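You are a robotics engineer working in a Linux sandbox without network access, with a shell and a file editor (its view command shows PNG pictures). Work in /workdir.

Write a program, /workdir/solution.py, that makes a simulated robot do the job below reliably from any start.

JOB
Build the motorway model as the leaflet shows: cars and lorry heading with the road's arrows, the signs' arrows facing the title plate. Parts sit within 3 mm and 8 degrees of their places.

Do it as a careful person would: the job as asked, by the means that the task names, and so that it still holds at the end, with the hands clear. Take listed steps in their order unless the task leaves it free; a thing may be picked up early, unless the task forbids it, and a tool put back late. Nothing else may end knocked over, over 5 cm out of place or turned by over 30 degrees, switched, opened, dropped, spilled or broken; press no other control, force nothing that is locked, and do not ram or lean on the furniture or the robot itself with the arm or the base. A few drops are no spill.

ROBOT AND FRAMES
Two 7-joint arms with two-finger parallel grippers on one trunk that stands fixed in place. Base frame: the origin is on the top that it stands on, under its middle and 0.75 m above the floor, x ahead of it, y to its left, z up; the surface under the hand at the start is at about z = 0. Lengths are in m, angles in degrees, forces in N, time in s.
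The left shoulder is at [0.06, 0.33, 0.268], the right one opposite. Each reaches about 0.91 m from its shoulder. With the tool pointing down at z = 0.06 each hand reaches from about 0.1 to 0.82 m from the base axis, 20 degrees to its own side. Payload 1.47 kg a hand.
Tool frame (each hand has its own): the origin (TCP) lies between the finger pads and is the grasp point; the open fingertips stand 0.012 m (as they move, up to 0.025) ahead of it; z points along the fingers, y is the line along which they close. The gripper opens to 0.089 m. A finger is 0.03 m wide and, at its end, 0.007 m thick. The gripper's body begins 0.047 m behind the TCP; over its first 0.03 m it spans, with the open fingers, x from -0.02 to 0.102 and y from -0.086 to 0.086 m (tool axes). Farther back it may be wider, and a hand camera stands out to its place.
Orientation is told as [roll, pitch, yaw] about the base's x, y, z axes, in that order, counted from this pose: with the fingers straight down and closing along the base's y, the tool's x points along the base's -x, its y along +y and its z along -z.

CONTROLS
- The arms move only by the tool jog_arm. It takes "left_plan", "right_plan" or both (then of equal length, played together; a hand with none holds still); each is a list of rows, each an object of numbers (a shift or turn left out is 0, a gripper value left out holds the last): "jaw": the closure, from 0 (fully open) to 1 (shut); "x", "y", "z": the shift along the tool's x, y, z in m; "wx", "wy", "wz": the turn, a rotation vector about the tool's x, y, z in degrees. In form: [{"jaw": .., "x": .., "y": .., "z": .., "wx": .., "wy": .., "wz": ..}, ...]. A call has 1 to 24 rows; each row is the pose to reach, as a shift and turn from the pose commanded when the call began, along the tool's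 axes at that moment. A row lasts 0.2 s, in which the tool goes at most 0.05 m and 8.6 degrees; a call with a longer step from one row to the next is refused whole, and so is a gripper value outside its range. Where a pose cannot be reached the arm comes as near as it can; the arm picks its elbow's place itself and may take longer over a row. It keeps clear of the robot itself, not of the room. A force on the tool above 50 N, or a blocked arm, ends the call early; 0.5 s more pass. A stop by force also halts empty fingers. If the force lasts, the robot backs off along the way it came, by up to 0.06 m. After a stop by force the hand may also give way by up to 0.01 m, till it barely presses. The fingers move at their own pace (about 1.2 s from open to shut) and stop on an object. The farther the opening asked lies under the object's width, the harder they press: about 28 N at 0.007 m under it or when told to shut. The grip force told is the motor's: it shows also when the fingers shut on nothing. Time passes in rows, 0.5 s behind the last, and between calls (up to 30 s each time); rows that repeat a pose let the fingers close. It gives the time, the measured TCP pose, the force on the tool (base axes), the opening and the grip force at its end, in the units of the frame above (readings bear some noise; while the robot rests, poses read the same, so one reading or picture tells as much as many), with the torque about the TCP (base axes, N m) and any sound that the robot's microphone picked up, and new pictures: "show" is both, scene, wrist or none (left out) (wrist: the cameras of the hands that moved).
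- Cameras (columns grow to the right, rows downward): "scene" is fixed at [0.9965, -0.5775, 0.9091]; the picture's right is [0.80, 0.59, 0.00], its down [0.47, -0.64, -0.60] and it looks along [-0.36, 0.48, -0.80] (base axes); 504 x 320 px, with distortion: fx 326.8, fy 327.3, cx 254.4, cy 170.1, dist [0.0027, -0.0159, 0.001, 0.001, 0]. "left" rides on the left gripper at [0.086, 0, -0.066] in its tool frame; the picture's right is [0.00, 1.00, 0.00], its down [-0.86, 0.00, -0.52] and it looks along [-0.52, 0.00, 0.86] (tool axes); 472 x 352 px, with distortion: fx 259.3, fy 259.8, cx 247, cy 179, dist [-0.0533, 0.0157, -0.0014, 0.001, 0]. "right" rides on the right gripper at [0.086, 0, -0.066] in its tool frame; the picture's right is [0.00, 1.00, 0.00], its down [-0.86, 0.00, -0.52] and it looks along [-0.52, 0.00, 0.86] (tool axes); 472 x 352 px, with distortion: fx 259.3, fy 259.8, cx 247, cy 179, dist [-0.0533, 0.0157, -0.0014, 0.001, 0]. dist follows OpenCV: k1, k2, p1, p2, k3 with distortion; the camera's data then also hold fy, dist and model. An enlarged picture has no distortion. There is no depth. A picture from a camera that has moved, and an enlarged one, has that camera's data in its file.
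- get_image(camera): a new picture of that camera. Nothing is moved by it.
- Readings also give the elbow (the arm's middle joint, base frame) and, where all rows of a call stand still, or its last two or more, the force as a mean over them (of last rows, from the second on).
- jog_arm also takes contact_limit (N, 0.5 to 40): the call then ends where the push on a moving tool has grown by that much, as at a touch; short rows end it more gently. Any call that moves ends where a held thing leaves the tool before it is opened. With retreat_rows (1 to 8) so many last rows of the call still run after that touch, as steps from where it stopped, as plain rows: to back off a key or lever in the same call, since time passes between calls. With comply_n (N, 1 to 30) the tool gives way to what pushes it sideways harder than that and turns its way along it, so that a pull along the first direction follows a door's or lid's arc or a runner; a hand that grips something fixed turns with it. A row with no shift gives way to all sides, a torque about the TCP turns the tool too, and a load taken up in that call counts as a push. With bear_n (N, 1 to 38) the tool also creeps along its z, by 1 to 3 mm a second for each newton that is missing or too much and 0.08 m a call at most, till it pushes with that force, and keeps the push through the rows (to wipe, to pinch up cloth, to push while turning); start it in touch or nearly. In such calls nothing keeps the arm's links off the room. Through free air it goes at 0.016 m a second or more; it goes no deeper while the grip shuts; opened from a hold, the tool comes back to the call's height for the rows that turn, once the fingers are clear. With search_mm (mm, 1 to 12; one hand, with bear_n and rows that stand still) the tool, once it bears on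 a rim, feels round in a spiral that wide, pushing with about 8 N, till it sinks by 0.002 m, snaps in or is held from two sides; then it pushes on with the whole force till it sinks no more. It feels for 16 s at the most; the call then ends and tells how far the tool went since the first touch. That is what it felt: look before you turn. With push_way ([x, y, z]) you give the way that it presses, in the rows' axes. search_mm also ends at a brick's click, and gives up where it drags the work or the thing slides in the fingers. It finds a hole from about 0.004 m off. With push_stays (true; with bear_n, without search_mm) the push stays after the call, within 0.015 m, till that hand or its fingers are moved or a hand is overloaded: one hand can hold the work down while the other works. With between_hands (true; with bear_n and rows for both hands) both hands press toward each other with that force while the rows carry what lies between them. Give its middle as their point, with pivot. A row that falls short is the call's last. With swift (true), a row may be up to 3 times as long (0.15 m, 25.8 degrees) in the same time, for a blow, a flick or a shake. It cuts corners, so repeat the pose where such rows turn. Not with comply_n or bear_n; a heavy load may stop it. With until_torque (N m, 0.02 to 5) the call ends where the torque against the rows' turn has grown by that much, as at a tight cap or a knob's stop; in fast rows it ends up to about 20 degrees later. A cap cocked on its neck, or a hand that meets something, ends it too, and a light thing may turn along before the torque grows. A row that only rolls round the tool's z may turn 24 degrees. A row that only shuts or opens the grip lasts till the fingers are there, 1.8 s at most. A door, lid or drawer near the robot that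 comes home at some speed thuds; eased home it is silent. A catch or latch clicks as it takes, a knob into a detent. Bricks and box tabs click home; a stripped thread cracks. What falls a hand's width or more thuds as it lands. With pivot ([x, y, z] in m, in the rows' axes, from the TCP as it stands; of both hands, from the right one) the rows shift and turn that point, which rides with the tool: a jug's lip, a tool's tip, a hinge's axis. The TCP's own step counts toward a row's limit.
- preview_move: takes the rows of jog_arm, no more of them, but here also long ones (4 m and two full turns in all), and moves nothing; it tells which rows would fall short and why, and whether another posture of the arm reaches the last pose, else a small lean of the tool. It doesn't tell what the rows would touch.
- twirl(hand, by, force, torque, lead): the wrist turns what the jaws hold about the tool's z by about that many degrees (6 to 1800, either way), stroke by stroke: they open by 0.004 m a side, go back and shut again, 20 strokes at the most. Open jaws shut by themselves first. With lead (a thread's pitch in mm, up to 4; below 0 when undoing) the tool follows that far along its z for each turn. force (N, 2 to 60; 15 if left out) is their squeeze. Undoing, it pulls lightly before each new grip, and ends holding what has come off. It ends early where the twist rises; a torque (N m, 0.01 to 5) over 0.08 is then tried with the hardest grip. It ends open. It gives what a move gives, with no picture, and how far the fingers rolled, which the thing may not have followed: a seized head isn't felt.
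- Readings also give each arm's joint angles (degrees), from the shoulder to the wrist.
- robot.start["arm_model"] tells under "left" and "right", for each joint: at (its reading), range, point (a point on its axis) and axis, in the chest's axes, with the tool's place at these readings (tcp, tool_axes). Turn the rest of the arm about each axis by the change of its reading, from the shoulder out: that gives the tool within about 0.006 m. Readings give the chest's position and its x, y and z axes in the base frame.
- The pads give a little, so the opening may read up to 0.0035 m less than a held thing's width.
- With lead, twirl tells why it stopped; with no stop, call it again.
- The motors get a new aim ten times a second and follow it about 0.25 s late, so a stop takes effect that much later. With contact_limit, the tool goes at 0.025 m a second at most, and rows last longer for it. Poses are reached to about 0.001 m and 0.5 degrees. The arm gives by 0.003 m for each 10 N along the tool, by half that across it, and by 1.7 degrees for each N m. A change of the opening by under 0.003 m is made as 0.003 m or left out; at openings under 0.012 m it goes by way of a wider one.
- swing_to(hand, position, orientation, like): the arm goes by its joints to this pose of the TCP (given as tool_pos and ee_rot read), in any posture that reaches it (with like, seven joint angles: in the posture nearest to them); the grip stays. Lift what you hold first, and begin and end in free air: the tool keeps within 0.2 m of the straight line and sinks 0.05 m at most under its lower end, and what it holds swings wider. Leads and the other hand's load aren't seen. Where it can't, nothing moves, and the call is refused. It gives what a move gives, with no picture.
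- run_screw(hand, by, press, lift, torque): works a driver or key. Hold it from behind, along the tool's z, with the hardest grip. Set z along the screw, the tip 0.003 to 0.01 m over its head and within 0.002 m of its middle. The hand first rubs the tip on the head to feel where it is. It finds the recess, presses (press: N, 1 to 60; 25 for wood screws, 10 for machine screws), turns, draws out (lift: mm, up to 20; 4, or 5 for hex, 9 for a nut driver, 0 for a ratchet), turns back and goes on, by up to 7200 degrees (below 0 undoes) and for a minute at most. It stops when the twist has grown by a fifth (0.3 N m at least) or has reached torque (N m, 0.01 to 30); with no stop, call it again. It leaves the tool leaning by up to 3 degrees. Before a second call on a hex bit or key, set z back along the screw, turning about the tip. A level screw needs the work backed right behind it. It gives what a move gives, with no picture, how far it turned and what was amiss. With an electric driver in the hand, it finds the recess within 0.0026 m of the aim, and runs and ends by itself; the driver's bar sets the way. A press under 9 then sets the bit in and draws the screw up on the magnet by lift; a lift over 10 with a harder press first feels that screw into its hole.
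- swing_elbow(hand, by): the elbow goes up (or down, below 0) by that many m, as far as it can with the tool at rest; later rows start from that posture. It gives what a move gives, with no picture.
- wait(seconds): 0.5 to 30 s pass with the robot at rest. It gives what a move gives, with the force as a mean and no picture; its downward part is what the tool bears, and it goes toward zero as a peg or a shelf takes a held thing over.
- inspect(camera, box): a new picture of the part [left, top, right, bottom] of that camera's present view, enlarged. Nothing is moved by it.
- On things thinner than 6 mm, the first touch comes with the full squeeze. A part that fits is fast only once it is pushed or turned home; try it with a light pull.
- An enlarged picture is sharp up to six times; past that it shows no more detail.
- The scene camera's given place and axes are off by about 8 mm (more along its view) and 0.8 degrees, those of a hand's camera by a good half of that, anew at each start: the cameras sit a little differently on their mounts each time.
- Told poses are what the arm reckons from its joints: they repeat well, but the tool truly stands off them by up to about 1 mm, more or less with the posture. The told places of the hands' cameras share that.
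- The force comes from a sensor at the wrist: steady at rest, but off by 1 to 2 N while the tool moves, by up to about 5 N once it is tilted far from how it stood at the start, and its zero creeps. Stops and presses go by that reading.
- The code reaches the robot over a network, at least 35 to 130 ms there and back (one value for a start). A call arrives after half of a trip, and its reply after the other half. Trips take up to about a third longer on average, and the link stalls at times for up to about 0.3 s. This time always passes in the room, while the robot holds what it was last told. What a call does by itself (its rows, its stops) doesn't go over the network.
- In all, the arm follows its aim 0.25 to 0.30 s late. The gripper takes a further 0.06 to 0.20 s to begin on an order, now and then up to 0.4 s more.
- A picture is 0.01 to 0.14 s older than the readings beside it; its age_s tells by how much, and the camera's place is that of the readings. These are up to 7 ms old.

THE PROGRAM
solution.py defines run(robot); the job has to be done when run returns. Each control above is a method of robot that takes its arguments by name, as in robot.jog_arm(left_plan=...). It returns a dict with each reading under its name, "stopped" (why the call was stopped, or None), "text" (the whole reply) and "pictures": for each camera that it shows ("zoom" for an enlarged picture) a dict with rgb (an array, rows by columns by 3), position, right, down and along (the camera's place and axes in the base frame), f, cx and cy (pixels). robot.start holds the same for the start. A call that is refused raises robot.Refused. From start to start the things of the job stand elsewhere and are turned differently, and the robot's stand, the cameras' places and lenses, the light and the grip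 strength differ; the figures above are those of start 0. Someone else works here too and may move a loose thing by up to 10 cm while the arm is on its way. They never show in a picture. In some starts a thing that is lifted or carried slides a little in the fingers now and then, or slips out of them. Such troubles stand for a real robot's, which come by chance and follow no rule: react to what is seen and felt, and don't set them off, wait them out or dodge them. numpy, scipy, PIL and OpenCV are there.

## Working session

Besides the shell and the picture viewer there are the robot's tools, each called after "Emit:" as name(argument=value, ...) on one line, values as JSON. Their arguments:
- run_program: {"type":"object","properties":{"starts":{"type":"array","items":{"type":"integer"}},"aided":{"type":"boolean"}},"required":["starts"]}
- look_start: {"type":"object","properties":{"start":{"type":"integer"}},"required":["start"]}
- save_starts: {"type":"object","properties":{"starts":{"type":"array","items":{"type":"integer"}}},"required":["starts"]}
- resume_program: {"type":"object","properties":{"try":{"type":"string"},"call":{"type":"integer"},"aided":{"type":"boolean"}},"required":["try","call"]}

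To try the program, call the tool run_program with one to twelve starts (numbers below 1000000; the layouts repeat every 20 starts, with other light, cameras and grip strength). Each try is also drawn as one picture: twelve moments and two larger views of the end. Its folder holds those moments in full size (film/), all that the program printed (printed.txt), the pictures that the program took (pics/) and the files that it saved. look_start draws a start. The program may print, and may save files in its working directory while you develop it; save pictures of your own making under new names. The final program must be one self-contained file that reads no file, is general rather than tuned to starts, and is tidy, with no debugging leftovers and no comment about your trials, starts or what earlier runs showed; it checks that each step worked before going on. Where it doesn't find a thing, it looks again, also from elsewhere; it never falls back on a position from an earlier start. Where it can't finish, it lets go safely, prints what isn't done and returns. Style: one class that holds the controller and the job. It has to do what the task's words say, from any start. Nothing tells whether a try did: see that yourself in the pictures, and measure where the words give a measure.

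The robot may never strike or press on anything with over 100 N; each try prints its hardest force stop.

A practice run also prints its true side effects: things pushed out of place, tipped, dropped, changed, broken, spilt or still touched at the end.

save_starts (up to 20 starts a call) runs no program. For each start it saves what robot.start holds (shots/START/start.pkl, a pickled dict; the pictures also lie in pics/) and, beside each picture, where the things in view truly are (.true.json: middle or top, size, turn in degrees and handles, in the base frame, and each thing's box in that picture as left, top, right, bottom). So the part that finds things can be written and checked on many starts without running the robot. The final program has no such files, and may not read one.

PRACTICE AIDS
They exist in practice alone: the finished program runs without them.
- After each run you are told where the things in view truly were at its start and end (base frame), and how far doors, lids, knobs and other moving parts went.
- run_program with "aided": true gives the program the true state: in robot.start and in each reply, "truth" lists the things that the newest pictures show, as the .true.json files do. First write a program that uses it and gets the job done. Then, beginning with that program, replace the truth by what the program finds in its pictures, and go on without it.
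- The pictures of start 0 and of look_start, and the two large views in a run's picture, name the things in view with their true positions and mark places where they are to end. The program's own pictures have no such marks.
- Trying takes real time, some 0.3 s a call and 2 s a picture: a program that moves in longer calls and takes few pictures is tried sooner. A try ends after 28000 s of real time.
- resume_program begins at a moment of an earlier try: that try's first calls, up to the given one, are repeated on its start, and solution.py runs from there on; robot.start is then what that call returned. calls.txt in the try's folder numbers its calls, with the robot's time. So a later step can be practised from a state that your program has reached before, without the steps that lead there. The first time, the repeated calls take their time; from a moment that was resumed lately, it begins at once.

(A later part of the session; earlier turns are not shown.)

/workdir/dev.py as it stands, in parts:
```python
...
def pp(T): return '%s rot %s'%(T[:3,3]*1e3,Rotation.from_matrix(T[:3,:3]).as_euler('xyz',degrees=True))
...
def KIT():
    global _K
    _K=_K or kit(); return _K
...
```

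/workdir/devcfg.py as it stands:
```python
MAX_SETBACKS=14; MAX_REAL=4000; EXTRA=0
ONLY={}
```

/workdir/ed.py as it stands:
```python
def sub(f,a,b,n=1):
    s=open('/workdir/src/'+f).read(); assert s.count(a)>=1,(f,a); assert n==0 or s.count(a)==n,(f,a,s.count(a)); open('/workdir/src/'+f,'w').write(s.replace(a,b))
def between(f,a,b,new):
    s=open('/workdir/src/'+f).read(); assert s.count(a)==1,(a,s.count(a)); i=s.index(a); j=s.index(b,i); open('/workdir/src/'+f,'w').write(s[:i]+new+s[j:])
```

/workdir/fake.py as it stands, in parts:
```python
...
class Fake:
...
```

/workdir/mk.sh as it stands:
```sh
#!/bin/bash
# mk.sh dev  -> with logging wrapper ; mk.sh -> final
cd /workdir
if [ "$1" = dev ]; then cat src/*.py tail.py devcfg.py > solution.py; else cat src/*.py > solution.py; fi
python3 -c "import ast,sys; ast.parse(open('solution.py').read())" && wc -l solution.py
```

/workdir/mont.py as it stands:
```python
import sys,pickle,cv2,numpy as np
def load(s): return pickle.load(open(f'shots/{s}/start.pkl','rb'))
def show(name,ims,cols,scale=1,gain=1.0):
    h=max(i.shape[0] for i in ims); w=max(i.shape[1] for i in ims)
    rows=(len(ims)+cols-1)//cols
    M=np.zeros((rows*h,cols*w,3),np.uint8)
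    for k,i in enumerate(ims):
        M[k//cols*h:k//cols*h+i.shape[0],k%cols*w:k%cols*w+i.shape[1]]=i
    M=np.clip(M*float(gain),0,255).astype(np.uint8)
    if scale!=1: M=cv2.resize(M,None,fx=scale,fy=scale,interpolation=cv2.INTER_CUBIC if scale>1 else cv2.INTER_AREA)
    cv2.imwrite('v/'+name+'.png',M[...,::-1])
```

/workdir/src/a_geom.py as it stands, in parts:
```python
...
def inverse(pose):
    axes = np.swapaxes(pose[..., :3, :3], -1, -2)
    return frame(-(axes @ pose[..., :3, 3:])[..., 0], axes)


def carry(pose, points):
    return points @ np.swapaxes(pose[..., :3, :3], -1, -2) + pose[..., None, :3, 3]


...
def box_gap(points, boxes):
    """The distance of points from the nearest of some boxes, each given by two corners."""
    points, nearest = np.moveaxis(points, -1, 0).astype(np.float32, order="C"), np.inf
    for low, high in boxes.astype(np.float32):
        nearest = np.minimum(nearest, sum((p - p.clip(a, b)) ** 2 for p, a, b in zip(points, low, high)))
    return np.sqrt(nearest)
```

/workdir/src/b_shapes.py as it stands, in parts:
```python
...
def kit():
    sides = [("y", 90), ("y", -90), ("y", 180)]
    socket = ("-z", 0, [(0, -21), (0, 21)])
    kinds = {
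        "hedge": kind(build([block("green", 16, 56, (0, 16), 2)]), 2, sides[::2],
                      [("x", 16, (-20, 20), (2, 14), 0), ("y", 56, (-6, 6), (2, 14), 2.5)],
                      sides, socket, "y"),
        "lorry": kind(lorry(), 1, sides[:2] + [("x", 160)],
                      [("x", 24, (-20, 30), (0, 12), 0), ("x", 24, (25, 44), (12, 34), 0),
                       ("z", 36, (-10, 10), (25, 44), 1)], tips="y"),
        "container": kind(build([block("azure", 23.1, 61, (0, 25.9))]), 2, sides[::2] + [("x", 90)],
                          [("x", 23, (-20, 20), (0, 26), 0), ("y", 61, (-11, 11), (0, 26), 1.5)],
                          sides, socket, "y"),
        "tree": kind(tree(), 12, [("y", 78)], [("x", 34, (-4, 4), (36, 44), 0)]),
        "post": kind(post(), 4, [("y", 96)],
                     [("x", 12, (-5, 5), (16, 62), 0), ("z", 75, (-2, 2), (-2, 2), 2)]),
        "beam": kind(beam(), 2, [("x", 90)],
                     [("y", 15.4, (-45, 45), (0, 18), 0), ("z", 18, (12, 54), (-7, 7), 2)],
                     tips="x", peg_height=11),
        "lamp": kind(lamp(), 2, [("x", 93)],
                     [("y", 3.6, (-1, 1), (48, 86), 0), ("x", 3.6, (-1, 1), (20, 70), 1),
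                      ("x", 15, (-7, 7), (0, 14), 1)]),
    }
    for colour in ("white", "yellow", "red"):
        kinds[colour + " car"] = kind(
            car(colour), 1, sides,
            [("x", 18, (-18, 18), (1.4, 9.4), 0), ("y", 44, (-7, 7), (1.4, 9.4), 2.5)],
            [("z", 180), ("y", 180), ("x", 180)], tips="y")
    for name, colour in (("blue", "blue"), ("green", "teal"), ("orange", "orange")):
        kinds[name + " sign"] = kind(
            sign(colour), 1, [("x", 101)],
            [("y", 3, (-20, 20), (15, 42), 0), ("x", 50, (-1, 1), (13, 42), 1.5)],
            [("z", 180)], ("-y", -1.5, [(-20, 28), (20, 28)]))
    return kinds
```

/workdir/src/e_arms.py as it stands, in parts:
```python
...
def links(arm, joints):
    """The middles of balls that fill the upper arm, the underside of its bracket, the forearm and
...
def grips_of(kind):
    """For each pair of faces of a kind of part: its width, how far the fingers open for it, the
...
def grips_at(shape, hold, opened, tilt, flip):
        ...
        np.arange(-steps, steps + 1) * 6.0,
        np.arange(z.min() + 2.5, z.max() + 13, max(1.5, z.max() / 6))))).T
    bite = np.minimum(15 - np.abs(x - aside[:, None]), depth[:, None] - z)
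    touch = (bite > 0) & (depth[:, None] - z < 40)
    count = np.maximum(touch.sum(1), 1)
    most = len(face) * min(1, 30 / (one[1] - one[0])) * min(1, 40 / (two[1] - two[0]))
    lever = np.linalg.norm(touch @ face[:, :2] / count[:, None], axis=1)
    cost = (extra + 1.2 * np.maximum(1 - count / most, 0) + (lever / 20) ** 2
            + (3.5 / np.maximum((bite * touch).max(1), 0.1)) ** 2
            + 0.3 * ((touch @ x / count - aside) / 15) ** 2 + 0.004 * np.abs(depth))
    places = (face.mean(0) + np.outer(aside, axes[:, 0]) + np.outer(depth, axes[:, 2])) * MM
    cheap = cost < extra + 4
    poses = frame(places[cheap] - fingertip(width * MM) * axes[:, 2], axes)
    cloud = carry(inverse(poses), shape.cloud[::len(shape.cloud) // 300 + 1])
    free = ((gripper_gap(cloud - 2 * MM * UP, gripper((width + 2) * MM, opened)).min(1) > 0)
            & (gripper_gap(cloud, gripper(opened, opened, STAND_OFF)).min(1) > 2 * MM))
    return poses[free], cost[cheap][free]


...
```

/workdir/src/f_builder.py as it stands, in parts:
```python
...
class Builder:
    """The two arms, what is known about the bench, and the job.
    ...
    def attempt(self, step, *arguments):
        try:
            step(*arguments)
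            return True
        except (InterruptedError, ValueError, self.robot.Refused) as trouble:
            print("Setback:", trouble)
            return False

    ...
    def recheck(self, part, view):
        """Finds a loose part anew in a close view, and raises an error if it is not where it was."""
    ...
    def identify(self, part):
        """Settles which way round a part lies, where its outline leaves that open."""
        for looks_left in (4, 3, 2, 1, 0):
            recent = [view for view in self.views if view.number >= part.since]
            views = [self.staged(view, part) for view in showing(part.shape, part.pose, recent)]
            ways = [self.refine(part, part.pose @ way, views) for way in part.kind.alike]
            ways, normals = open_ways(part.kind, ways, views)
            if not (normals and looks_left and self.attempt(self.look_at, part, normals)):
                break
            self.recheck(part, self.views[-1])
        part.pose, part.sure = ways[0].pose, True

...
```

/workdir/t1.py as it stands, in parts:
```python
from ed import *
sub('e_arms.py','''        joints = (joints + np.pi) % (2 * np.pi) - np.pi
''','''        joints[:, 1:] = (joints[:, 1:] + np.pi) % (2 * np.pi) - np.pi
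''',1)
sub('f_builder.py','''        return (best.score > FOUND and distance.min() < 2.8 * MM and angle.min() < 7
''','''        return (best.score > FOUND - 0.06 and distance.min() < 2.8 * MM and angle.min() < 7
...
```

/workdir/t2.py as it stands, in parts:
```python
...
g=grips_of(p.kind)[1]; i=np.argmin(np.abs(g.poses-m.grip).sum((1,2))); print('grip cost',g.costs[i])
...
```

```bash
cd /workdir && python3 - <<'EOF'
from ed import *
sub('e_arms.py','(3.5 / np.maximum((bite * touch).max(1), 0.1)) ** 2','(5 / np.maximum((bite * touch).max(1), 0.1)) ** 2')
sub('e_arms.py','cheap = cost < extra + 4','cheap = cost < extra + 5.5')
sub('b_shapes.py','''                      [("x", 16, (-20, 20), (2, 14), 0), ("y", 56, (-6, 6), (2, 14), 2.5)],
''','''                      [("x", 16, (-20, 20), (2, 14), 0), ("y", 56, (-6, 6), (2, 14), 2),
                       ("z", 16, (-6, 6), (-20, 20), 0.5)],
''')
sub('b_shapes.py','''                          [("x", 23, (-20, 20), (0, 26), 0), ("y", 61, (-11, 11), (0, 26), 1.5)],
''','''                          [("x", 23, (-20, 20), (0, 26), 0), ("y", 61, (-11, 11), (0, 26), 1.5),
                           ("z", 26, (-11, 11), (-20, 20), 0.5)],
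''')
sub('b_shapes.py','''            [("x", 18, (-18, 18), (1.4, 9.4), 0), ("y", 44, (-7, 7), (1.4, 9.4), 2.5)],
''','''            [("x", 18, (-18, 18), (1.4, 9.4), 0), ("y", 44, (-7, 7), (1.4, 9.4), 2),
             ("z", 17, (-7, 7), (-17, 2), 1)],
''')
sub('b_shapes.py','''                     [("y", 15.4, (-45, 45), (0, 18), 0), ("z", 18, (12, 54), (-7, 7), 2)],
''','''                     [("y", 15.4, (-45, 45), (0, 18), 0), ("z", 18, (12, 54), (-7, 7), 2),
                      ("x", 14.2, (-3, 3), (18, 25), 2)],
''')
EOF
python3 t2.py 2>/dev/null | head -9; cat > t3.py <<'EOF'
from dev import *
t=time.time()
for n,k in KIT().items():
    print(n,[(round(g.width*1e3),len(g.costs),g.costs.min().round(1) if len(g.costs) else None) for g in grips_of(k)],'%.1f'%(time.time()-t))
EOF
python3 t3.py
```

```text
[340.245 263.557   8.   ] rot [44. 90.  0.]
13.983193297281119 right 0.016 [ 450. -400.   14.] rot [-180.   90.    0.] [-25.791  -6.      8.   ] rot [90.  0. 90.]
[[34.    -6.    19.791]
 [34.     6.    19.791]
 [34.    -6.    31.791]
 [34.     6.    31.791]] tip 25.290908339470075 25.11559996935179
[341.832 253.684  33.791] rot [180.   0.  46.] [ 442.    -394.      39.791] rot [180.   0. -90.]
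grip cost 6.8716
top dir [ 0.719 -0.695  0.   ]
hedge [(16, 6246, np.float64(0.2)), (56, 4794, np.float64(2.1)), (16, 6260, np.float64(0.7))] 0.5
lorry [(24, 5538, np.float64(0.2)), (24, 3949, np.float64(3.0)), (36, 3718, np.float64(4.0))] 0.9
container [(23, 6616, np.float64(0.2)), (61, 6020, np.float64(1.7)), (26, 6532, np.float64(0.8))] 1.3
tree [(34, 3408, np.float64(0.2)), (34, 3408, np.float64(0.2)), (34, 3408, np.float64(0.2)), (34, 3408, np.float64(0.2)), (34, 3408, np.float64(0.2)), (34, 3408, np.float64(0.2))] 1.3
post [(12, 3150, np.float64(0.2)), (12, 3150, np.float64(0.2)), (75, 2568, np.float64(2.2)), (75, 2568, np.float64(2.2))] 1.6
beam [(15, 4436, np.float64(0.2)), (18, 1365, np.float64(3.7)), (14, 62, np.float64(4.0))] 2.0
lamp [(4, 4138, np.float64(0.2)), (4, 1438, np.float64(1.2)), (15, 4962, np.float64(1.1))] 2.2
white car [(18, 5568, np.float64(0.2)), (44, 4200, np.float64(2.1)), (17, 5550, np.float64(1.3))] 2.5
yellow car [(18, 5568, np.float64(0.2)), (44, 4200, np.float64(2.1)), (17, 5550, np.float64(1.3))] 2.7
red car [(18, 5568, np.float64(0.2)), (44, 4200, np.float64(2.1)), (17, 5550, np.float64(1.3))] 3.0
blue sign [(3, 2616, np.float64(0.2)), (50, 4648, np.float64(1.7))] 3.2
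green sign [(3, 2616, np.float64(0.2)), (50, 4648, np.float64(1.7))] 3.3
orange sign [(3, 2616, np.float64(0.2)), (50, 4648, np.float64(1.7))] 3.5
```

```bash
cd /workdir && export OMP_NUM_THREADS=1 OPENBLAS_NUM_THREADS=1 && (python3 fake.py 16 > fk/a16.txt 2>&1 & python3 fake.py 0 > fk/a0.txt 2>&1; wait; grep -hE "==|!!|Giving|Error|Setback|STAGE" fk/a16.txt fk/a0.txt; grep -B8 -A3 "link hits" fk/a15.txt)
```

```text
t165 p36 plan hedge right cost 18.7 w56 tilt 45>13 STAGE (445.7 -397.9 9.2 | 0.0 -32.0 30.0) 1.0s
Setback: no pose to go to
== layout 16 home 19 robot t 601 cpu 167 pics 96 calls 393 [] flipped steps 185
Setback: the left arm did not get there: no free way
Setback: no pose to go to
t206 p43 plan red car left cost 13.8 w44 tilt 0>58 STAGE (402.0 195.5 10.0 | 0.0 32.0 90.0) 1.1s
t276 p52 plan container left cost 12.7 w61 tilt 14>43 STAGE (427.9 203.4 12.1 | 0.0 -32.0 30.0) 1.5s
== layout 0 home 19 robot t 600 cpu 164 pics 96 calls 395 [] flipped steps 26
   !! right link hits leaflet ball 3 gap 45
 leaf 0.69 (339.6 -303.4 2.0 | 60.0 -0.0 89.1) mat (539.3 -310.9 6.0 | 0.0 0.0 -0.1)
 cal right sup 0.90 (505.6 -296.6 22.0 | 0.0 0.0 90.1) (0.0 1.0 -1.0 | -0.5 -0.0 -0.0)
 cal right sup 0.91 (502.1 -300.0 22.0 | 0.0 0.0 90.1) (1.1 -2.1 -4.5 | -0.5 0.0 -0.0)
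--
 base sup 0.97 (-0.0 0.0 -0.1 | 0.0 0.0 -0.1)
 lowered -0.1 [ 0. -0.]
 let go [ 0.  -0.  -0.1]
 base sup 0.98 (-0.0 0.1 0.1 | 0.0 0.0 0.0)
 sits lamp True home 0.67 (0.1 -0.0 -0.0 | 0.0 0.1 -0.2) other 0.68 (1.9 0.0 4.1 | 0.1 0.6 -0.5)
 base sup 0.97 (-0.0 -0.2 -0.1 | -0.0 -0.0 -0.0)
 base sup 0.97 (0.1 0.1 0.3 | -0.0 -0.0 0.0)
The model is built.
== layout 15 home 19 robot t 588 cpu 177 pics 104 calls 400 ['right link hits leaflet ball 3 gap 45'] flipped steps 26
```

```bash
cd /workdir && grep -B6 -A8 "Setback" fk/a0.txt | cut -c1-220; echo ======; grep -B8 -A12 "Setback" fk/a16.txt | cut -c1-220; cat > t2.py <<'EOF'
from dev import *
from fake import Fake
for k in range(20):
    r=Fake(k); b=Builder(r)
    print(k,pp(r.leaf),[(a.name,np.degrees(a.joints[:3]).round(),(box_gap(carry(inverse(r.leaf),links(a,a.joints[None])[0]),r.sh['leaf'].box).min()*1e3).round()) for a in b.arms])
EOF
python3 t2.py
```

```text
 mat 0.49 (521.9 -0.3 6.0 | 0.0 0.0 0.0) leaf (335.1 -75.9 2.0 | 60.0 0.0 89.6)
 mat 0.59 (522.0 -0.0 6.0 | 0.0 0.0 0.0) leaf (335.1 -75.9 2.0 | 60.0 0.0 89.6)
 find 24 views 78s: hedge 384,233,3/0, hedge 439,329,10/0, hedge 304,236,168/0, white car 609,180,-168/0, yellow car 587,327,29/0, red car 704,67,-121/90, lorry 458,512,43/0, container 708,288,173/89, tree 514,334,-8/0, 
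  ways 0.86/up1/m0.00 0.86/up0/m0.00 0.86/up0/m0.00 0.86/up-1/m-1.00 [17, 16, 12, 11]
 recheck p25 0.87 (0.0 -0.1 0.0 | -0.0 0.0 0.1)
  ways 0.86/up1/m0.00 0.86/up0/m0.00 0.86/up0/m-1.00 0.86/up-1/m-1.00 [25, 17, 16, 12]
Setback: the left arm did not get there: no free way
 ident hedge 1 looks (384.1 233.0 6.0 | 0.0 -0.0 3.8)
  ways 0.83/up1/m0.00 0.82/up0/m0.00 0.82/up0/m0.00 0.82/up-1/m-1.00 [25, 15, 12, 16]
 recheck p26 0.88 (0.1 -0.0 0.1 | 0.0 0.0 0.1)
  ways 0.85/up1/m0.00 0.84/up0/m0.00 0.85/up0/m-1.00 0.85/up-1/m-1.00 [26, 25, 15, 12]
 recheck p27 0.87 (-0.3 -0.1 -0.0 | 0.0 -0.0 -0.0)
  ways 0.87/up1/m0.00 0.86/up0/m-1.00 0.87/up0/m-1.00 0.87/up-1/m-1.00 [27, 26, 25, 15]
 ident hedge 2 looks (439.0 328.9 6.0 | 0.0 0.0 10.1)
  ways 0.82/up1/m0.00 0.81/up0/m-1.00 0.81/up0/m0.00 0.81/up-1/m-1.00 [25, 26, 17, 12]
Setback: no pose to go to
 ident hedge 0 looks (304.1 235.9 0.0 | 0.1 -0.1 168.3)
t93 p28 plan hedge left cost 1.1 w16 tilt 0>0  0.4s
 recheck p28 0.87 (-0.0 -0.0 0.0 | -0.0 0.0 -0.0)
 load w15.0 firm 0.73 slid 0.73 (-0.0 -0.1 -0.1 | -0.1 -0.0 0.0)
 base sup 0.95 (0.0 -0.0 -0.1 | -0.0 0.0 0.0)
 lowered -0.1 [-0.  0.]
 let go [-0.   0.  -0.1]
 base sup 0.94 (-0.1 0.0 -0.3 | 0.0 0.0 -0.0)
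======
 sits hedge True home 0.76 (-0.1 0.1 0.1 | -0.1 0.0 -0.1) other 0.76 (-1.3 1.1 1.3 | 0.3 0.8 0.3)
t165 p36 plan hedge right cost 18.7 w56 tilt 45>13 STAGE (445.7 -397.9 9.2 | 0.0 -32.0 30.0) 1.0s
 recheck p36 0.86 (0.0 0.0 -0.0 | -0.2 0.6 -0.0)
 load w55.0 firm 0.89 slid 0.89 (0.0 0.0 -0.1 | 0.2 0.0 -0.0)
 lowered -0.1 [0. 0.]
 let go [ 0.   0.  -0.1]
 recheck p38 0.87 (-0.3 0.0 0.1 | 0.0 0.0 -0.2)
  ways 0.87/up1/m0.00 0.87/up0/m0.00 0.87/up0/m-1.00 0.86/up-1/m-1.00 [38]
Setback: no pose to go to
 ident hedge 0 looks (441.8 -400.1 6.1 | 0.0 0.0 29.8)
t192 p39 plan hedge right cost 1.2 w16 tilt 0>0  0.1s
 recheck p39 0.88 (-0.1 -0.1 -0.1 | -0.0 -0.0 0.1)
 load w15.0 firm 0.82 slid 0.82 (-0.1 0.2 -0.0 | -0.1 -0.0 0.0)
 base sup 0.94 (-0.3 0.1 0.0 | 0.0 -0.0 0.0)
 lowered -0.2 [-0. -0.]
 let go [-0.  -0.  -0.2]
 base sup 0.92 (-0.1 -0.0 -0.0 | 0.0 -0.1 0.0)
 sits hedge True home 0.62 (-0.0 -0.0 -0.1 | 0.0 -0.0 0.3) other 0.60 (0.9 -0.3 -0.5 | -0.5 0.0 -177.6)
  ways 0.72/up1/m0.00 0.35/up1/m0.00 0.45/up-1/m0.00 0.45/up-1/m0.00 [27, 11, 10, 12]
 ident white car 0 looks (584.9 262.1 6.0 | -0.0 -0.1 -13.9)
t216 p42 plan white car left cost 2.3 w18 tilt 0>0  0.3s
0 [334.913 -75.875   4.   ] rot [60.     0.    89.603] [('left', array([ 44., -24., -10.]), np.float32(224.0)), ('right', array([ 91., -38., -52.]), np.float32(128.0))]
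1 [296.628  39.217   4.   ] rot [60.     0.    98.087] [('left', array([ 46.,  -9., -18.]), np.float32(114.0)), ('right', array([ 59., -26., -21.]), np.float32(180.0))]
2 [305.156  38.206   4.   ] rot [60.     0.    92.391] [('left', array([ 49., -17., -11.]), np.float32(121.0)), ('right', array([ 64., -31., -40.]), np.float32(182.0))]
3 [295.681 -51.318   4.   ] rot [60.     0.    79.021] [('left', array([ 64., -32., -26.]), np.float32(192.0)), ('right', array([ 61., -30., -24.]), np.float32(112.0))]
4 [ 325.055 -358.915    4.   ] rot [60.     0.    90.551] [('left', array([44.,  3.,  5.]), np.float32(337.0)), ('right', array([-31., -17.,   5.]), np.float32(61.0))]
5 [306.943  51.208   4.   ] rot [60.     0.    90.815] [('left', array([ 51., -33., -18.]), np.float32(115.0)), ('right', array([ 54., -20., -16.]), np.float32(194.0))]
6 [307.409 -41.193   4.   ] rot [60.     0.    84.296] [('left', array([ 40., -13.,  -1.]), np.float32(183.0)), ('right', array([ 57., -42., -32.]), np.float32(121.0))]
7 [315.329  25.449   4.   ] rot [60.     0.    95.451] [('left', array([ 61., -27., -23.]), np.float32(138.0)), ('right', array([ 62., -23., -23.]), np.float32(180.0))]
8 [ 323.392 -257.407    4.   ] rot [60.     0.    91.202] [('left', array([31., 11., 11.]), np.float32(330.0)), ('right', array([-36., -21.,   6.]), np.float32(54.0))]
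9 [299.949 -30.746   4.   ] rot [60.     0.    82.609] [('left', array([ 71., -29., -43.]), np.float32(175.0)), ('right', array([ 65., -14., -36.]), np.float32(127.0))]
10 [313.051 -38.685   4.   ] rot [60.     0.    86.834] [('left', array([ 50., -20., -13.]), np.float32(187.0)), ('right', array([ 54., -26., -19.]), np.float32(126.0))]
11 [305.557  55.14    4.   ] rot [60.     0.    91.993] [('left', array([ 63., -28., -24.]), np.float32(110.0)), ('right', array([ 53., -20., -16.]), np.float32(196.0))]
12 [316.341 -40.392   4.   ] rot [60.    0.   86.85] [('left', array([ 50., -30., -16.]), np.float32(190.0)), ('right', array([ 65., -12., -36.]), np.float32(127.0))]
13 [321.527  -5.482   4.   ] rot [60.     0.    95.368] [('left', array([ 39., -15., -14.]), np.float32(158.0)), ('right', array([ 81., -28., -49.]), np.float32(163.0))]
14 [ 330.378 -303.138    4.   ] rot [60.     0.    92.433] [('left', array([37., 11.,  4.]), np.float32(383.0)), ('right', array([-44., -15.,  18.]), np.float32(50.0))]
15 [ 340.508 -304.85     4.   ] rot [60.    0.   88.95] [('left', array([35., 20., 14.]), np.float32(337.0)), ('right', array([-59., -15., -12.]), np.float32(47.0))]
16 [303.575  16.571   4.   ] rot [60.     0.    87.076] [('left', array([ 50., -30., -16.]), np.float32(139.0)), ('right', array([ 66., -24., -40.]), np.float32(165.0))]
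17 [ 333.853 -287.874    4.   ] rot [60.     0.    88.746] [('left', array([42., 19.,  5.]), np.float32(312.0)), ('right', array([-40., -54.,  15.]), np.float32(60.0))]
18 [ 328.772 -385.533    4.   ] rot [60.     0.    93.267] [('left', array([30.,  9., 10.]), np.float32(391.0)), ('right', array([-32., -20.,   4.]), np.float32(57.0))]
19 [270.48 -44.1    4.  ] rot [60.     0.    88.388] [('left', array([ 51.,  -8., -22.]), np.float32(164.0)), ('right', array([ 73., -43., -41.]), np.float32(95.0))]
```

```bash
cd /workdir && python3 - <<'EOF'
from ed import *
sub('f_builder.py','''            if not (normals and looks_left and self.attempt(self.look_at, part, normals)):
                break
            self.recheck(part, self.views[-1])
''','''            if not (normals and looks_left):
                break
            if self.attempt(self.look_at, part, normals):
                self.recheck(part, self.views[-1])
''')
EOF
sed -i 's/MAX_SETBACKS=14/MAX_SETBACKS=28/' devcfg.py; ./mk.sh dev; rm -rf snapsrc; cp -r src snapsrc; cat > bg.sh <<'EOF'
#!/bin/bash
export OMP_NUM_THREADS=1 OPENBLAS_NUM_THREADS=1
cd /workdir
for a in "$@"; do set -- ${a//:/ }; nice -n 19 python3 fake.py $1 $2 $3 > fk/t_$1_$2_$3.txt 2>&1; done
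EOF
chmod +x bg.sh; rm -f fk/t_*; (setsid nohup ./bg.sh 3:1:1 19:1:2 2:1:3 6:1:4 17:1:5 10:1:6 1:1:7 4:1:8 18:1:9 14:1:10 >/dev/null 2>&1 &)
```

```text
2174 solution.py
```

Emit:
run_program(starts=[56,55,45,48])

```text
start 56: the program ran to its end; ended at 979 s after 620 calls; force stops 0; side effects: none; picture: runs/013_start56/film.png
truly, at the start (base frame, m): model base middle [0.502, 0.0, 0.018], turned 90.0 degrees; model hedge middle [0.384, 0.18, 0.014], turned -33.0 degrees; model hedge middle [0.346, 0.258, 0.008], turned -44.0 degrees; model hedge middle [0.425, 0.253, 0.014], turned -19.0 degrees; white model car middle [0.585, 0.262, 0.014], turned -14.0 degrees; yellow model car middle [0.568, 0.396, 0.014], turned 82.0 degrees; red model car middle [0.546, 0.453, 0.012], turned 33.0 degrees; model lorry middle [0.422, 0.46, 0.022], turned 172.0 degrees; model container middle [0.667, 0.178, 0.019], turned 4.0 degrees; model tree middle [0.535, 0.191, 0.034], turned -36.0 degrees; model tree middle [0.676, 0.403, 0.034], turned 137.0 degrees; model tree middle [0.646, 0.335, 0.034], turned 143.0 degrees; gantry post middle [0.412, -0.181, 0.044], turned 177.0 degrees; model street lamp middle [0.597, -0.315, 0.051], turned 151.0 degrees; gantry post middle [0.517, -0.363, 0.044], turned -17.0 degrees; model street lamp middle [0.597, -0.39, 0.051], turned 169.0 degrees
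truly, at the end (base frame, m): model base middle [0.502, 0.001, 0.018], turned 90.0 degrees; model hedge middle [0.407, 0.001, 0.03], turned -90.0 degrees; model hedge middle [0.599, 0.0, 0.03], turned -90.0 degrees; model hedge middle [0.503, 0.001, 0.03], turned -90.0 degrees; white model car middle [0.467, -0.067, 0.03], turned -90.0 degrees; yellow model car middle [0.553, -0.068, 0.03], turned -90.0 degrees; red model car middle [0.547, 0.035, 0.03], turned 91.0 degrees; model lorry middle [0.473, 0.068, 0.04], turned 91.0 degrees; model container middle [0.487, 0.068, 0.048], turned -90.0 degrees; model tree middle [0.511, -0.109, 0.05], turned -146.0 degrees; model tree middle [0.572, 0.11, 0.05], turned 95.0 degrees; model tree middle [0.601, -0.109, 0.05], turned 58.0 degrees; gantry post middle [0.403, 0.11, 0.06], turned -180.0 degrees; model street lamp middle [0.551, 0.001, 0.067], turned -90.0 degrees; gantry post middle [0.403, -0.11, 0.06], turned 0.0 degrees; model street lamp middle [0.455, 0.001, 0.067], turned -90.0 degrees
up1/m0.00 0.66/up1/m0.00 [80]
 recheck p104 0.66 (0.5 0.1 -0.6 | 0.3 -0.2 -0.2)
  ways 0.65/up1/m0.00 0.65/up1/m0.74 [104, 80]
 ident green sign 1 looks (524.8 -433.6 6.6 | -0.8 -0.1 100.5)
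t845 p105 plan green sign right cost 0.7 w3 tilt 0>0  0.2s
 recheck p105 0.66 (-0.1 -0.4 -0.6 | 0.6 -0.0 0.1)
 load w2.7 firm 0.63 slid 0.64 (-0.2 -0.0 0.1 | -0.3 -0.2 0.0)
 base sup 0.93 (-0.6 0.2 0.3 | 0.0 -0.0 -0.1)
 lowered -0.5 [0.8 0.3]
 let go [ 0.8  0.3 -0.5]
 base sup 0.92 (0.3 -0.1 0.6 | 0.0 0.0 0.0)
 sits green sign True home 0.65 (0.1 -0.2 -0.1 | 0.3 -0.0 -0.7) other 0.64 (0.1 0.0 -0.4 | 0.8 -0.6 -0.8)
-- call 550 real 2059
  ways 0.49/up1/m0.00 0.48/up1/m0.00 [69, 81, 70, 82]
 recheck p108 0.72 (0.8 0.7 -0.3 | 2.2 -1.0 1.4)
  ways 0.46/up1/m0.00 0.46/up1/m-1.00 [69, 81, 70, 108]
 recheck p109 0.69 (0.7 -2.1 -0.1 | -4.6 -0.4 -1.3)
  ways 0.53/up1/m0.53 0.52/up1/m-1.00 [81, 70, 109, 108]
 ident orange sign 2 looks (469.0 -178.5 6.8 | -0.1 -0.1 -153.4)
t884 p110 plan orange sign right cost 0.7 w3 tilt 0>0  0.3s
 recheck p110 0.62 (0.4 -0.7 -0.8 | 0.1 0.2 -0.6)
 load w2.7 firm 0.55 slid 0.64 (-0.3 0.1 -0.1 | 0.2 -0.0 -0.0)
 base sup 0.92 (0.1 -0.2 -0.4 | 0.0 0.1 -0.1)
 lowered 0.3 [0.5 0.1]
 let go [0.5 0.1 0.3]
 base sup 0.92 (-0.0 0.5 0.0 | 0.0 0.1 -0.0)
 sits orange sign True home 0.61 (-0.0 -0.6 -0.0 | 0.0 -0.0 -0.3) other 0.59 (-2.8 -0.8 4.9 | -0.6 1.0 -0.3)
-- call 576 real 2160
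 ident lamp 0 looks (596.0 -314.6 6.0 | 0.1 -0.1 151.0)
 ident lamp 0 looks (596.1 -389.7 6.4 | 0.1 -0.1 168.8)
t912 p113 plan lamp right cost 1.3 w3 tilt 0>0  1.0s
 recheck p113 0.77 (0.8 -0.3 -0.4 | -0.1 0.0 0.1)
 load w3.9 firm 0.55 slid 0.54 (-0.3 -0.4 -0.2 | -0.1 0.1 0.0)
 base sup 0.95 (0.3 -0.8 0.3 | 0.0 0.0 0.0)
 lowered -0.4 [ 0.3 -0.3]
 let go [ 0.3 -0.3 -0.4]
 base sup 0.95 (-0.1 0.0 0.4 | 0.1 0.0 0.1)
 sits lamp True home 0.54 (-0.2 0.1 -0.1 | -0.0 -0.1 -0.2) other 0.56 (-0.3 0.2 0.0 | -0.1 0.0 179.8)
-- call 593 real 2226
t938 p116 plan lamp right cost 0.5 w3 tilt 0>0  0.2s
 recheck p116 0.77 (0.8 -0.0 0.0 | -0.1 -0.0 -0.1)
 load w3.9 firm 0.60 slid 0.59 (-0.7 -0.3 0.1 | 0.0 0.1 -0.4)
 base sup 0.95 (0.3 0.3 0.3 | 0.0 0.1 0.0)
 lowered -0.7 [ 0.2 -0.3]
 let go [ 0.2 -0.3 -0.7]
 base sup 0.96 (-0.1 0.0 0.2 | -0.0 0.0 0.0)
 sits lamp True home 0.63 (-0.2 0.4 -0.0 | 0.0 -0.0 0.2) other 0.63 (-0.4 0.5 0.2 | 0.1 0.0 0.2)
 base sup 0.95 (-0.8 -0.2 0.2 | 0.0 0.0 -0.2)
 base sup 0.95 (0.7 -0.0 0.5 | 0.0 0.0 0.0)
The model is built.
END t 979 real 2322 pictures 121 setbacks 4

start 55: the program ran to its end; ended at 1326 s after 852 calls; force stops 0; side effects: none; picture: runs/013_start55/film.png
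truly, at the start (base frame, m): model base middle [0.502, -0.3, 0.018], turned 90.0 degrees; model hedge middle [0.424, -0.132, 0.014], turned -73.0 degrees; model hedge middle [0.352, -0.004, 0.012], turned 44.0 degrees; model hedge middle [0.31, -0.053, 0.008], turned -90.0 degrees; white model car middle [0.638, 0.135, 0.014], turned -14.0 degrees; yellow model car middle [0.557, -0.133, 0.014], turned -87.0 degrees; red model car middle [0.465, 0.133, 0.014], turned -127.0 degrees; model lorry middle [0.357, 0.081, 0.024], turned -44.0 degrees; model container middle [0.69, -0.19, 0.018], turned 33.0 degrees; model tree middle [0.587, 0.053, 0.034], turned 141.0 degrees; model tree middle [0.546, -0.055, 0.034], turned -85.0 degrees; model tree middle [0.681, 0.079, 0.034], turned 174.0 degrees; gantry post middle [0.47, -0.784, 0.009], turned 142.0 degrees; model street lamp middle [0.597, -0.615, 0.051], turned 151.0 degrees; gantry post middle [0.515, -0.624, 0.044], turned 74.0 degrees; model street lamp middle [0.597, -0.69, 0.051], turned 169.0 degrees
truly, at the end (base frame, m): model base middle [0.503, -0.3, 0.018], turned 90.0 degrees; model hedge middle [0.407, -0.3, 0.03], turned -90.0 degrees; model hedge middle [0.503, -0.3, 0.03], turned -90.0 degrees; model hedge middle [0.599, -0.3, 0.03], turned -90.0 degrees; white model car middle [0.468, -0.368, 0.03], turned -91.0 degrees; yellow model car middle [0.553, -0.368, 0.03], turned -90.0 degrees; red model car middle [0.548, -0.266, 0.03], turned 90.0 degrees; model lorry middle [0.473, -0.232, 0.04], turned 90.0 degrees; model container middle [0.487, -0.232, 0.048], turned -90.0 degrees; model tree middle [0.601, -0.41, 0.05], turned 55.0 degrees; model tree middle [0.511, -0.41, 0.05],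 turned -112.0 degrees; model tree middle [0.573, -0.19, 0.05], turned 119.0 degrees; gantry post middle [0.403, -0.41, 0.06], turned -90.0 degrees; model street lamp middle [0.455, -0.3, 0.067], turned -91.0 degrees; gantry post middle [0.403, -0.19, 0.06], turned 180.0 degrees; model street lamp middle [0.551, -0.3, 0.067], turned -90.0 degrees

 recheck p127 0.74 (-0.3 -0.1 -0.4 | -0.0 0.0 0.1)
 load w2.7 firm 0.57 slid 0.63 (0.5 -0.1 -0.1 | 0.2 0.1 -0.0)
 base sup 0.91 (0.4 0.2 0.2 | -0.0 -0.0 0.1)
 lowered 0.1 [ 0.9 -0.2]
 let go [ 0.9 -0.2  0.1]
 base sup 0.88 (-0.2 -0.1 0.4 | -0.0 -0.0 -0.1)
 sits green sign True home 0.53 (-0.1 -0.7 0.0 | -0.2 -0.0 0.2) other 0.53 (1.4 -1.0 3.6 | -0.7 -0.4 0.2)
-- call 636 real 2416
 find 21 views 2s: orange sign -
 find 27 views 2s: orange sign 582,-786,124/0
  ways 0.38/up1/m0.00 0.38/up1/m0.00 [160, 163, 158, 156]
 find 1 views 0s: orange sign 581,-787,123/0
 recheck p178 0.43 (-0.3 0.9 -0.6 | -0.0 0.0 -0.9)
  ways 0.43/up1/m0.41 0.43/up1/m0.00 [178]
 ident orange sign 1 looks (582.0 -787.4 0.0 | -0.0 -0.0 123.7)
t1230 p179 plan orange sign right cost 3.1 w3 tilt 14>15  0.6s
 recheck p179 0.63 (0.4 -0.9 -0.0 | -0.1 -0.0 0.4)
 load w2.7 firm 0.51 slid 0.50 (-0.1 -0.1 0.1 | 0.0 -0.3 -0.0)
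 base sup 0.87 (0.0 0.1 0.3 | 0.0 -0.0 -0.0)
  #805 jog_arm {'contact_limit': 5} z 147.0 F [0.1, 1.1, 1.1] stop: stopped in row 10 (right hand): the force on the tool changed by as much as was asked; the commanded pose now lies on the row's line, as far along as the tool got
 lowered 0.2 [0.3 0.4]
 let go [0.3 0.4 0.2]
 base sup 0.89 (0.2 0.1 0.3 | 0.0 0.0 0.1)
 sits orange sign True home 0.59 (0.0 -0.3 0.0 | 0.1 -0.0 0.1) other 0.57 (0.1 -0.3 0.2 | 0.1 -0.3 0.1)
-- call 809 real 3110
 ident lamp 0 looks (597.2 -613.7 6.7 | -0.1 -0.0 151.4)
 ident lamp 0 looks (597.7 -688.8 6.4 | -0.0 0.0 -10.8)
t1263 p182 plan lamp right cost 1.2 w3 tilt 0>0  0.5s
 recheck p182 0.64 (-0.0 0.1 -0.7 | 0.0 0.1 -0.3)
 load w4.2 firm 0.56 slid 0.56 (-0.0 0.0 0.1 | -0.2 -0.1 0.4)
 base sup 0.94 (0.3 -0.3 0.2 | 0.0 -0.0 -0.1)
 lowered -0.2 [ 0.5 -0.3]
 let go [ 0.5 -0.3 -0.2]
 base sup 0.94 (-0.2 -0.1 0.4 | 0.0 -0.0 -0.0)
 sits lamp True home 0.62 (-0.1 0.2 -0.0 | 0.0 -0.0 -0.6) other 0.63 (-0.2 0.2 0.1 | 0.1 -0.1 -0.6)
-- call 826 real 3178
t1287 p185 plan lamp right cost 0.6 w3 tilt 0>0  0.1s
 recheck p185 0.69 (-0.6 -0.1 -0.4 | 0.1 -0.0 -0.0)
 load w4.2 firm 0.55 slid 0.56 (-0.1 0.0 0.2 | 0.1 -0.2 0.0)
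 base sup 0.92 (-0.2 0.3 0.1 | 0.0 -0.0 0.1)
 lowered -0.6 [0.5 0.1]
 let go [ 0.5  0.1 -0.6]
 base sup 0.94 (-0.0 -0.1 0.3 | -0.0 -0.0 -0.0)
 sits lamp True home 0.65 (0.1 -0.3 0.0 | 0.0 -0.0 -0.0) other 0.65 (0.2 -0.3 0.2 | 0.0 -0.0 -0.0)
 base sup 0.89 (0.2 -0.1 0.3 | 0.0 -0.0 0.0)
 base sup 0.88 (-0.3 -0.2 0.3 | 0.0 0.0 0.0)
The model is built.
END t 1326 real 3268 pictures 190 setbacks 8

start 45: the program ran to its end; ended at 783 s after 468 calls; force stops 0; side effects: none; picture: runs/013_start45/film.png
truly, at the start (base frame, m): model base middle [0.502, 0.0, 0.018], turned 90.0 degrees; model hedge middle [0.438, 0.191, 0.014], turned -81.0 degrees; model hedge middle [0.348, 0.294, 0.008], turned 170.0 degrees; model hedge middle [0.409, 0.329, 0.014], turned 58.0 degrees; white model car middle [0.684, 0.263, 0.014], turned 131.0 degrees; yellow model car middle [0.588, 0.198, 0.014], turned -34.0 degrees; red model car middle [0.674, 0.323, 0.014], turned -123.0 degrees; model lorry middle [0.399, 0.41, 0.024], turned 72.0 degrees; model container middle [0.554, 0.41, 0.019], turned 121.0 degrees; model tree middle [0.648, 0.202, 0.034], turned 90.0 degrees; model tree middle [0.522, 0.349, 0.034], turned 152.0 degrees; model tree middle [0.664, 0.378, 0.034], turned 64.0 degrees; gantry post middle [0.621, -0.167, 0.044], turned -172.0 degrees; model street lamp middle [0.597, -0.315, 0.051], turned 151.0 degrees; gantry post middle [0.525, -0.377, 0.044], turned -71.0 degrees; model street lamp middle [0.597, -0.39, 0.051], turned 169.0 degrees
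truly, at the end (base frame, m): model base middle [0.503, -0.001, 0.018], turned 90.0 degrees; model hedge middle [0.407, -0.001, 0.03], turned -90.0 degrees; model hedge middle [0.599, -0.001, 0.03], turned 90.0 degrees; model hedge middle [0.503, -0.001, 0.03], turned 90.0 degrees; white model car middle [0.468, -0.069, 0.03], turned -90.0 degrees; yellow model car middle [0.553, -0.068, 0.03], turned -90.0 degrees; red model car middle [0.548, 0.033, 0.03], turned 89.0 degrees; model lorry middle [0.473, 0.067, 0.04], turned 90.0 degrees; model container middle [0.487, 0.067, 0.048], turned 90.0 degrees; model tree middle [0.511, -0.111, 0.05], turned 40.0 degrees; model tree middle [0.573, 0.109, 0.05], turned 122.0 degrees; model tree middle [0.601, -0.11, 0.05], turned 7.0 degrees; gantry post middle [0.403, 0.11, 0.06], turned 180.0 degrees; model street lamp middle [0.597, -0.315, 0.051], turned 151.0 degrees; gantry post middle [0.403, -0.11, 0.06], turned -1.0 degrees; model street lamp middle [0.523, -0.219, 0.051], turned -180.0 degrees
 tilt 0>0  0.3s
 recheck p88 0.76 (-0.4 -0.2 -0.2 | -0.1 -0.0 0.1)
 load w2.7 firm 0.68 slid 0.76 (0.3 -0.1 -0.1 | 0.2 -0.1 -0.1)
 base sup 0.92 (0.4 0.1 -0.1 | 0.0 -0.1 0.1)
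 lowered 0.1 [ 0.5 -0.1]
 let go [ 0.5 -0.1  0.1]
 base sup 0.91 (-0.2 -0.4 0.0 | 0.0 -0.0 -0.1)
 sits blue sign True home 0.63 (-0.2 -0.4 0.1 | -0.1 -0.0 0.2) other 0.62 (1.7 -0.4 3.8 | -0.3 -0.9 0.3)
-- call 426 real 1751
  ways 0.66/up1/m0.00 0.66/up1/m-1.00 [87, 88, 81, 78]
 recheck p91 0.69 (0.1 1.8 -0.2 | -0.7 0.1 -0.5)
  ways 0.69/up1/m0.79 0.68/up1/m-1.00 [87, 88, 91, 81]
 ident green sign 1 looks (517.8 -263.6 6.4 | 0.8 -0.0 -129.7)
t717 p92 plan green sign right cost 1.1 w3 tilt 0>0  0.4s
 recheck p92 0.69 (0.3 0.4 -0.4 | -0.9 0.0 0.1)
 load w2.7 firm 0.61 slid 0.65 (-0.2 0.2 0.0 | 0.0 -0.0 0.0)
 base sup 0.90 (-0.1 0.4 0.2 | 0.0 0.1 0.1)
 lowered -0.5 [0.5 0.2]
 let go [ 0.5  0.2 -0.5]
 base sup 0.93 (0.4 0.0 0.3 | 0.0 0.1 0.0)
 sits green sign True home 0.62 (-0.2 0.1 -0.1 | 0.4 0.0 0.4) other 0.60 (-0.6 0.4 0.3 | -0.8 1.5 -179.6)
-- call 446 real 1816
  ways 0.47/up0/m0.00 0.47/up0/m0.00 [81, 84, 92]
 recheck p95 0.74 (-0.1 0.4 -1.2 | 1.4 -0.8 -0.4)
  ways 0.59/up0/m0.00 0.60/up0/m0.50 [95, 81, 84, 92]
 ident orange sign 1 looks (458.7 -461.6 10.3 | -100.6 -0.7 -178.1)
t748 p96 plan lamp right cost 0.4 w3 tilt 0>0 STAGE (522.4 -219.5 6.0 | 0.0 0.0 180.0) 1.0s
 recheck p96 0.78 (0.2 -0.4 -0.1 | -0.2 -0.2 0.1)
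 load w4.0 firm 0.70 slid 0.70 (0.0 0.2 0.0 | -0.0 0.1 -0.1)
 lowered -0.3 [0.5 0.6]
 let go [ 0.5  0.6 -0.3]
 recheck p98 0.76 (0.1 0.2 0.4 | 0.0 0.1 0.1)
-- call 466 real 1865
Setback: no way to bring a orange sign
-- call 466 real 1865
Setback: no way to bring a orange sign
-- call 466 real 1865
Setback: no way to bring a orange sign
-- call 466 real 1866
Setback: no way to bring a orange sign
-- call 466 real 1866
Setback: no way to bring a orange sign
-- call 466 real 1866
Setback: no way to bring a orange sign
-- call 466 real 1867
Setback: no way to bring a orange sign
-- call 466 real 1867
Setback: no way to bring a orange sign
-- call 466 real 1867
Setback: no way to bring a orange sign
-- call 466 real 1868
Setback: no way to bring a orange sign
-- call 466 real 1868
Setback: no way to bring a orange sign
-- call 466 real 1868
Setback: no way to bring a orange sign
-- call 466 real 1868
Setback: no way to bring a orange sign
Giving up: the orange sign does not get to its place
Not in place: orange sign, lamp, lamp
END t 783 real 1876 pictures 99 setbacks 18

start 48: the program ran to its end; ended at 454 s after 212 calls; force stops 8, the hardest at 76 N; side effects: rack tipped; rack on the floor; yellow bowl on the floor; yellow bowl was pushed out of place; yellow bowl was pushed out of place; rack was pushed out of place; picture: runs/013_start48/film.png
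truly, at the start (base frame, m): model base middle [0.502, -0.3, 0.018], turned 90.0 degrees; model hedge middle [0.383, -0.119, 0.014], turned -126.0 degrees; model hedge middle [0.431, -0.07, 0.014], turned 86.0 degrees; model hedge middle [0.275, 0.017, 0.008], turned 16.0 degrees; white model car middle [0.486, -0.113, 0.014], turned 7.0 degrees; yellow model car middle [0.62, 0.03, 0.014], turned 13.0 degrees; red model car middle [0.55, 0.017, 0.014], turned 47.0 degrees; model lorry middle [0.354, 0.097, 0.023], turned 60.0 degrees; model container middle [0.692, -0.02, 0.018], turned -53.0 degrees; model tree middle [0.538, -0.089, 0.034], turned -121.0 degrees; model tree middle [0.674, -0.084, 0.034], turned -102.0 degrees; model tree middle [0.585, 0.132, 0.034], turned 176.0 degrees; gantry post middle [0.47, -0.516, 0.044], turned -2.0 degrees; model street lamp middle [0.597, -0.615, 0.051], turned 151.0 degrees; gantry post middle [0.511, -0.571, 0.044], turned 131.0 degrees; model street lamp middle [0.597, -0.69, 0.051], turned 169.0 degrees
truly, at the end (base frame, m): model base middle [0.513, -0.301, 0.018], turned 91.0 degrees; model hedge middle [0.514, -0.301, 0.03], turned -88.0 degrees; model hedge middle [0.418, -0.304, 0.03], turned 91.0 degrees; model hedge middle [0.609, -0.299, 0.03], turned -89.0 degrees; white model car middle [0.493, -0.115, 0.014], turned 9.0 degrees; yellow model car middle [0.623, 0.032, 0.014], turned 14.0 degrees; red model car middle [0.554, 0.017, 0.014], turned 49.0 degrees; model lorry middle [0.354, 0.093, 0.023], turned 56.0 degrees; model container middle [0.698, -0.017, 0.018], turned -52.0 degrees; model tree middle [0.544, -0.089, 0.034], turned -120.0 degrees; model tree middle [0.68, -0.081, 0.034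], turned -100.0 degrees; model tree middle [0.586, 0.133, 0.034], turned 177.0 degrees; gantry post middle [0.486, -0.518, 0.044], turned 0.0 degrees; model street lamp middle [0.616, -0.614, 0.051], turned 152.0 degrees; gantry post middle [0.528, -0.572, 0.044], turned 132.0 degrees; model street lamp middle [0.617, -0.689, 0.051], turned 170.0 degrees
ne
Setback: the right arm did not get there: stopped (right hand): the held thing left the tool; the commanded pose is now the measured one
-- call 192 real 1127
t393 p42 plan white car right cost 26.7 w17 tilt 30>29 STAGE (449.6 -35.8 15.0 | 150.0 90.0 0.0) 3.0s
  #195 jog_arm {} z 133.6 F [-1.0, 1.1, 7.4] stop: stopped in row 3 (right hand): the force on the tool passed its limit at 50 N (the readings are from after the stop); the commanded pose is now the measured one
Setback: the right arm did not get there: stopped in row 3 (right hand): the force on the tool passed its limit at 50 N (the readings are from after the stop); the commanded pose is now the measured one
-- call 195 real 1171
t408 p42 plan white car right cost 27.1 w44 tilt 44>12 STAGE (446.8 -40.1 10.0 | 0.0 32.0 180.0) 3.2s
  #197 swing_to {} z 161.3 F [0.2, -1.6, 4.2] stop: stopped (right hand): the held thing left the tool; the commanded pose is now the measured one
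Setback: the right arm did not get there: stopped (right hand): the held thing left the tool; the commanded pose is now the measured one
-- call 197 real 1195
t419 p42 plan white car right cost 27.7 w44 tilt 59>1 STAGE (446.8 -40.1 10.0 | 0.0 32.0 180.0) 3.0s
  #202 jog_arm {} z 166.3 F [0.0, 0.6, 6.5] stop: stopped in row 5 (right hand): the force on the tool passed its limit at 67 N (the readings are from after the stop); the commanded pose is now the measured one
Setback: the right arm did not get there: stopped in row 5 (right hand): the force on the tool passed its limit at 67 N (the readings are from after the stop); the commanded pose is now the measured one
-- call 202 real 1220
t430 p42 plan white car right cost 28.9 w17 tilt 30>29 STAGE (449.6 -35.8 15.0 | 150.0 90.0 0.0) 3.5s
  #204 swing_to {} z 176.0 F [-1.3, -1.1, 3.3] stop: stopped (right hand): the held thing left the tool; the commanded pose is now the measured one
Setback: the right arm did not get there: stopped (right hand): the held thing left the tool; the commanded pose is now the measured one
-- call 204 real 1250
t437 p42 plan white car right cost 29.0 w44 tilt 0>58 STAGE (442.2 15.4 10.0 | 0.0 32.0 90.0) 3.2s
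 find 1 views 1s: white car -
 recheck p42 0.01 -
Setback: the white car is not to be seen where it was
Giving up: the white car does not get to its place
Not in place: white car, yellow car, red car, lorry, container, tree, tree, tree, post, post, beam, blue sign, green sign, orange sign, lamp, lamp
END t 454 real 1290 pictures 43 setbacks 18
```

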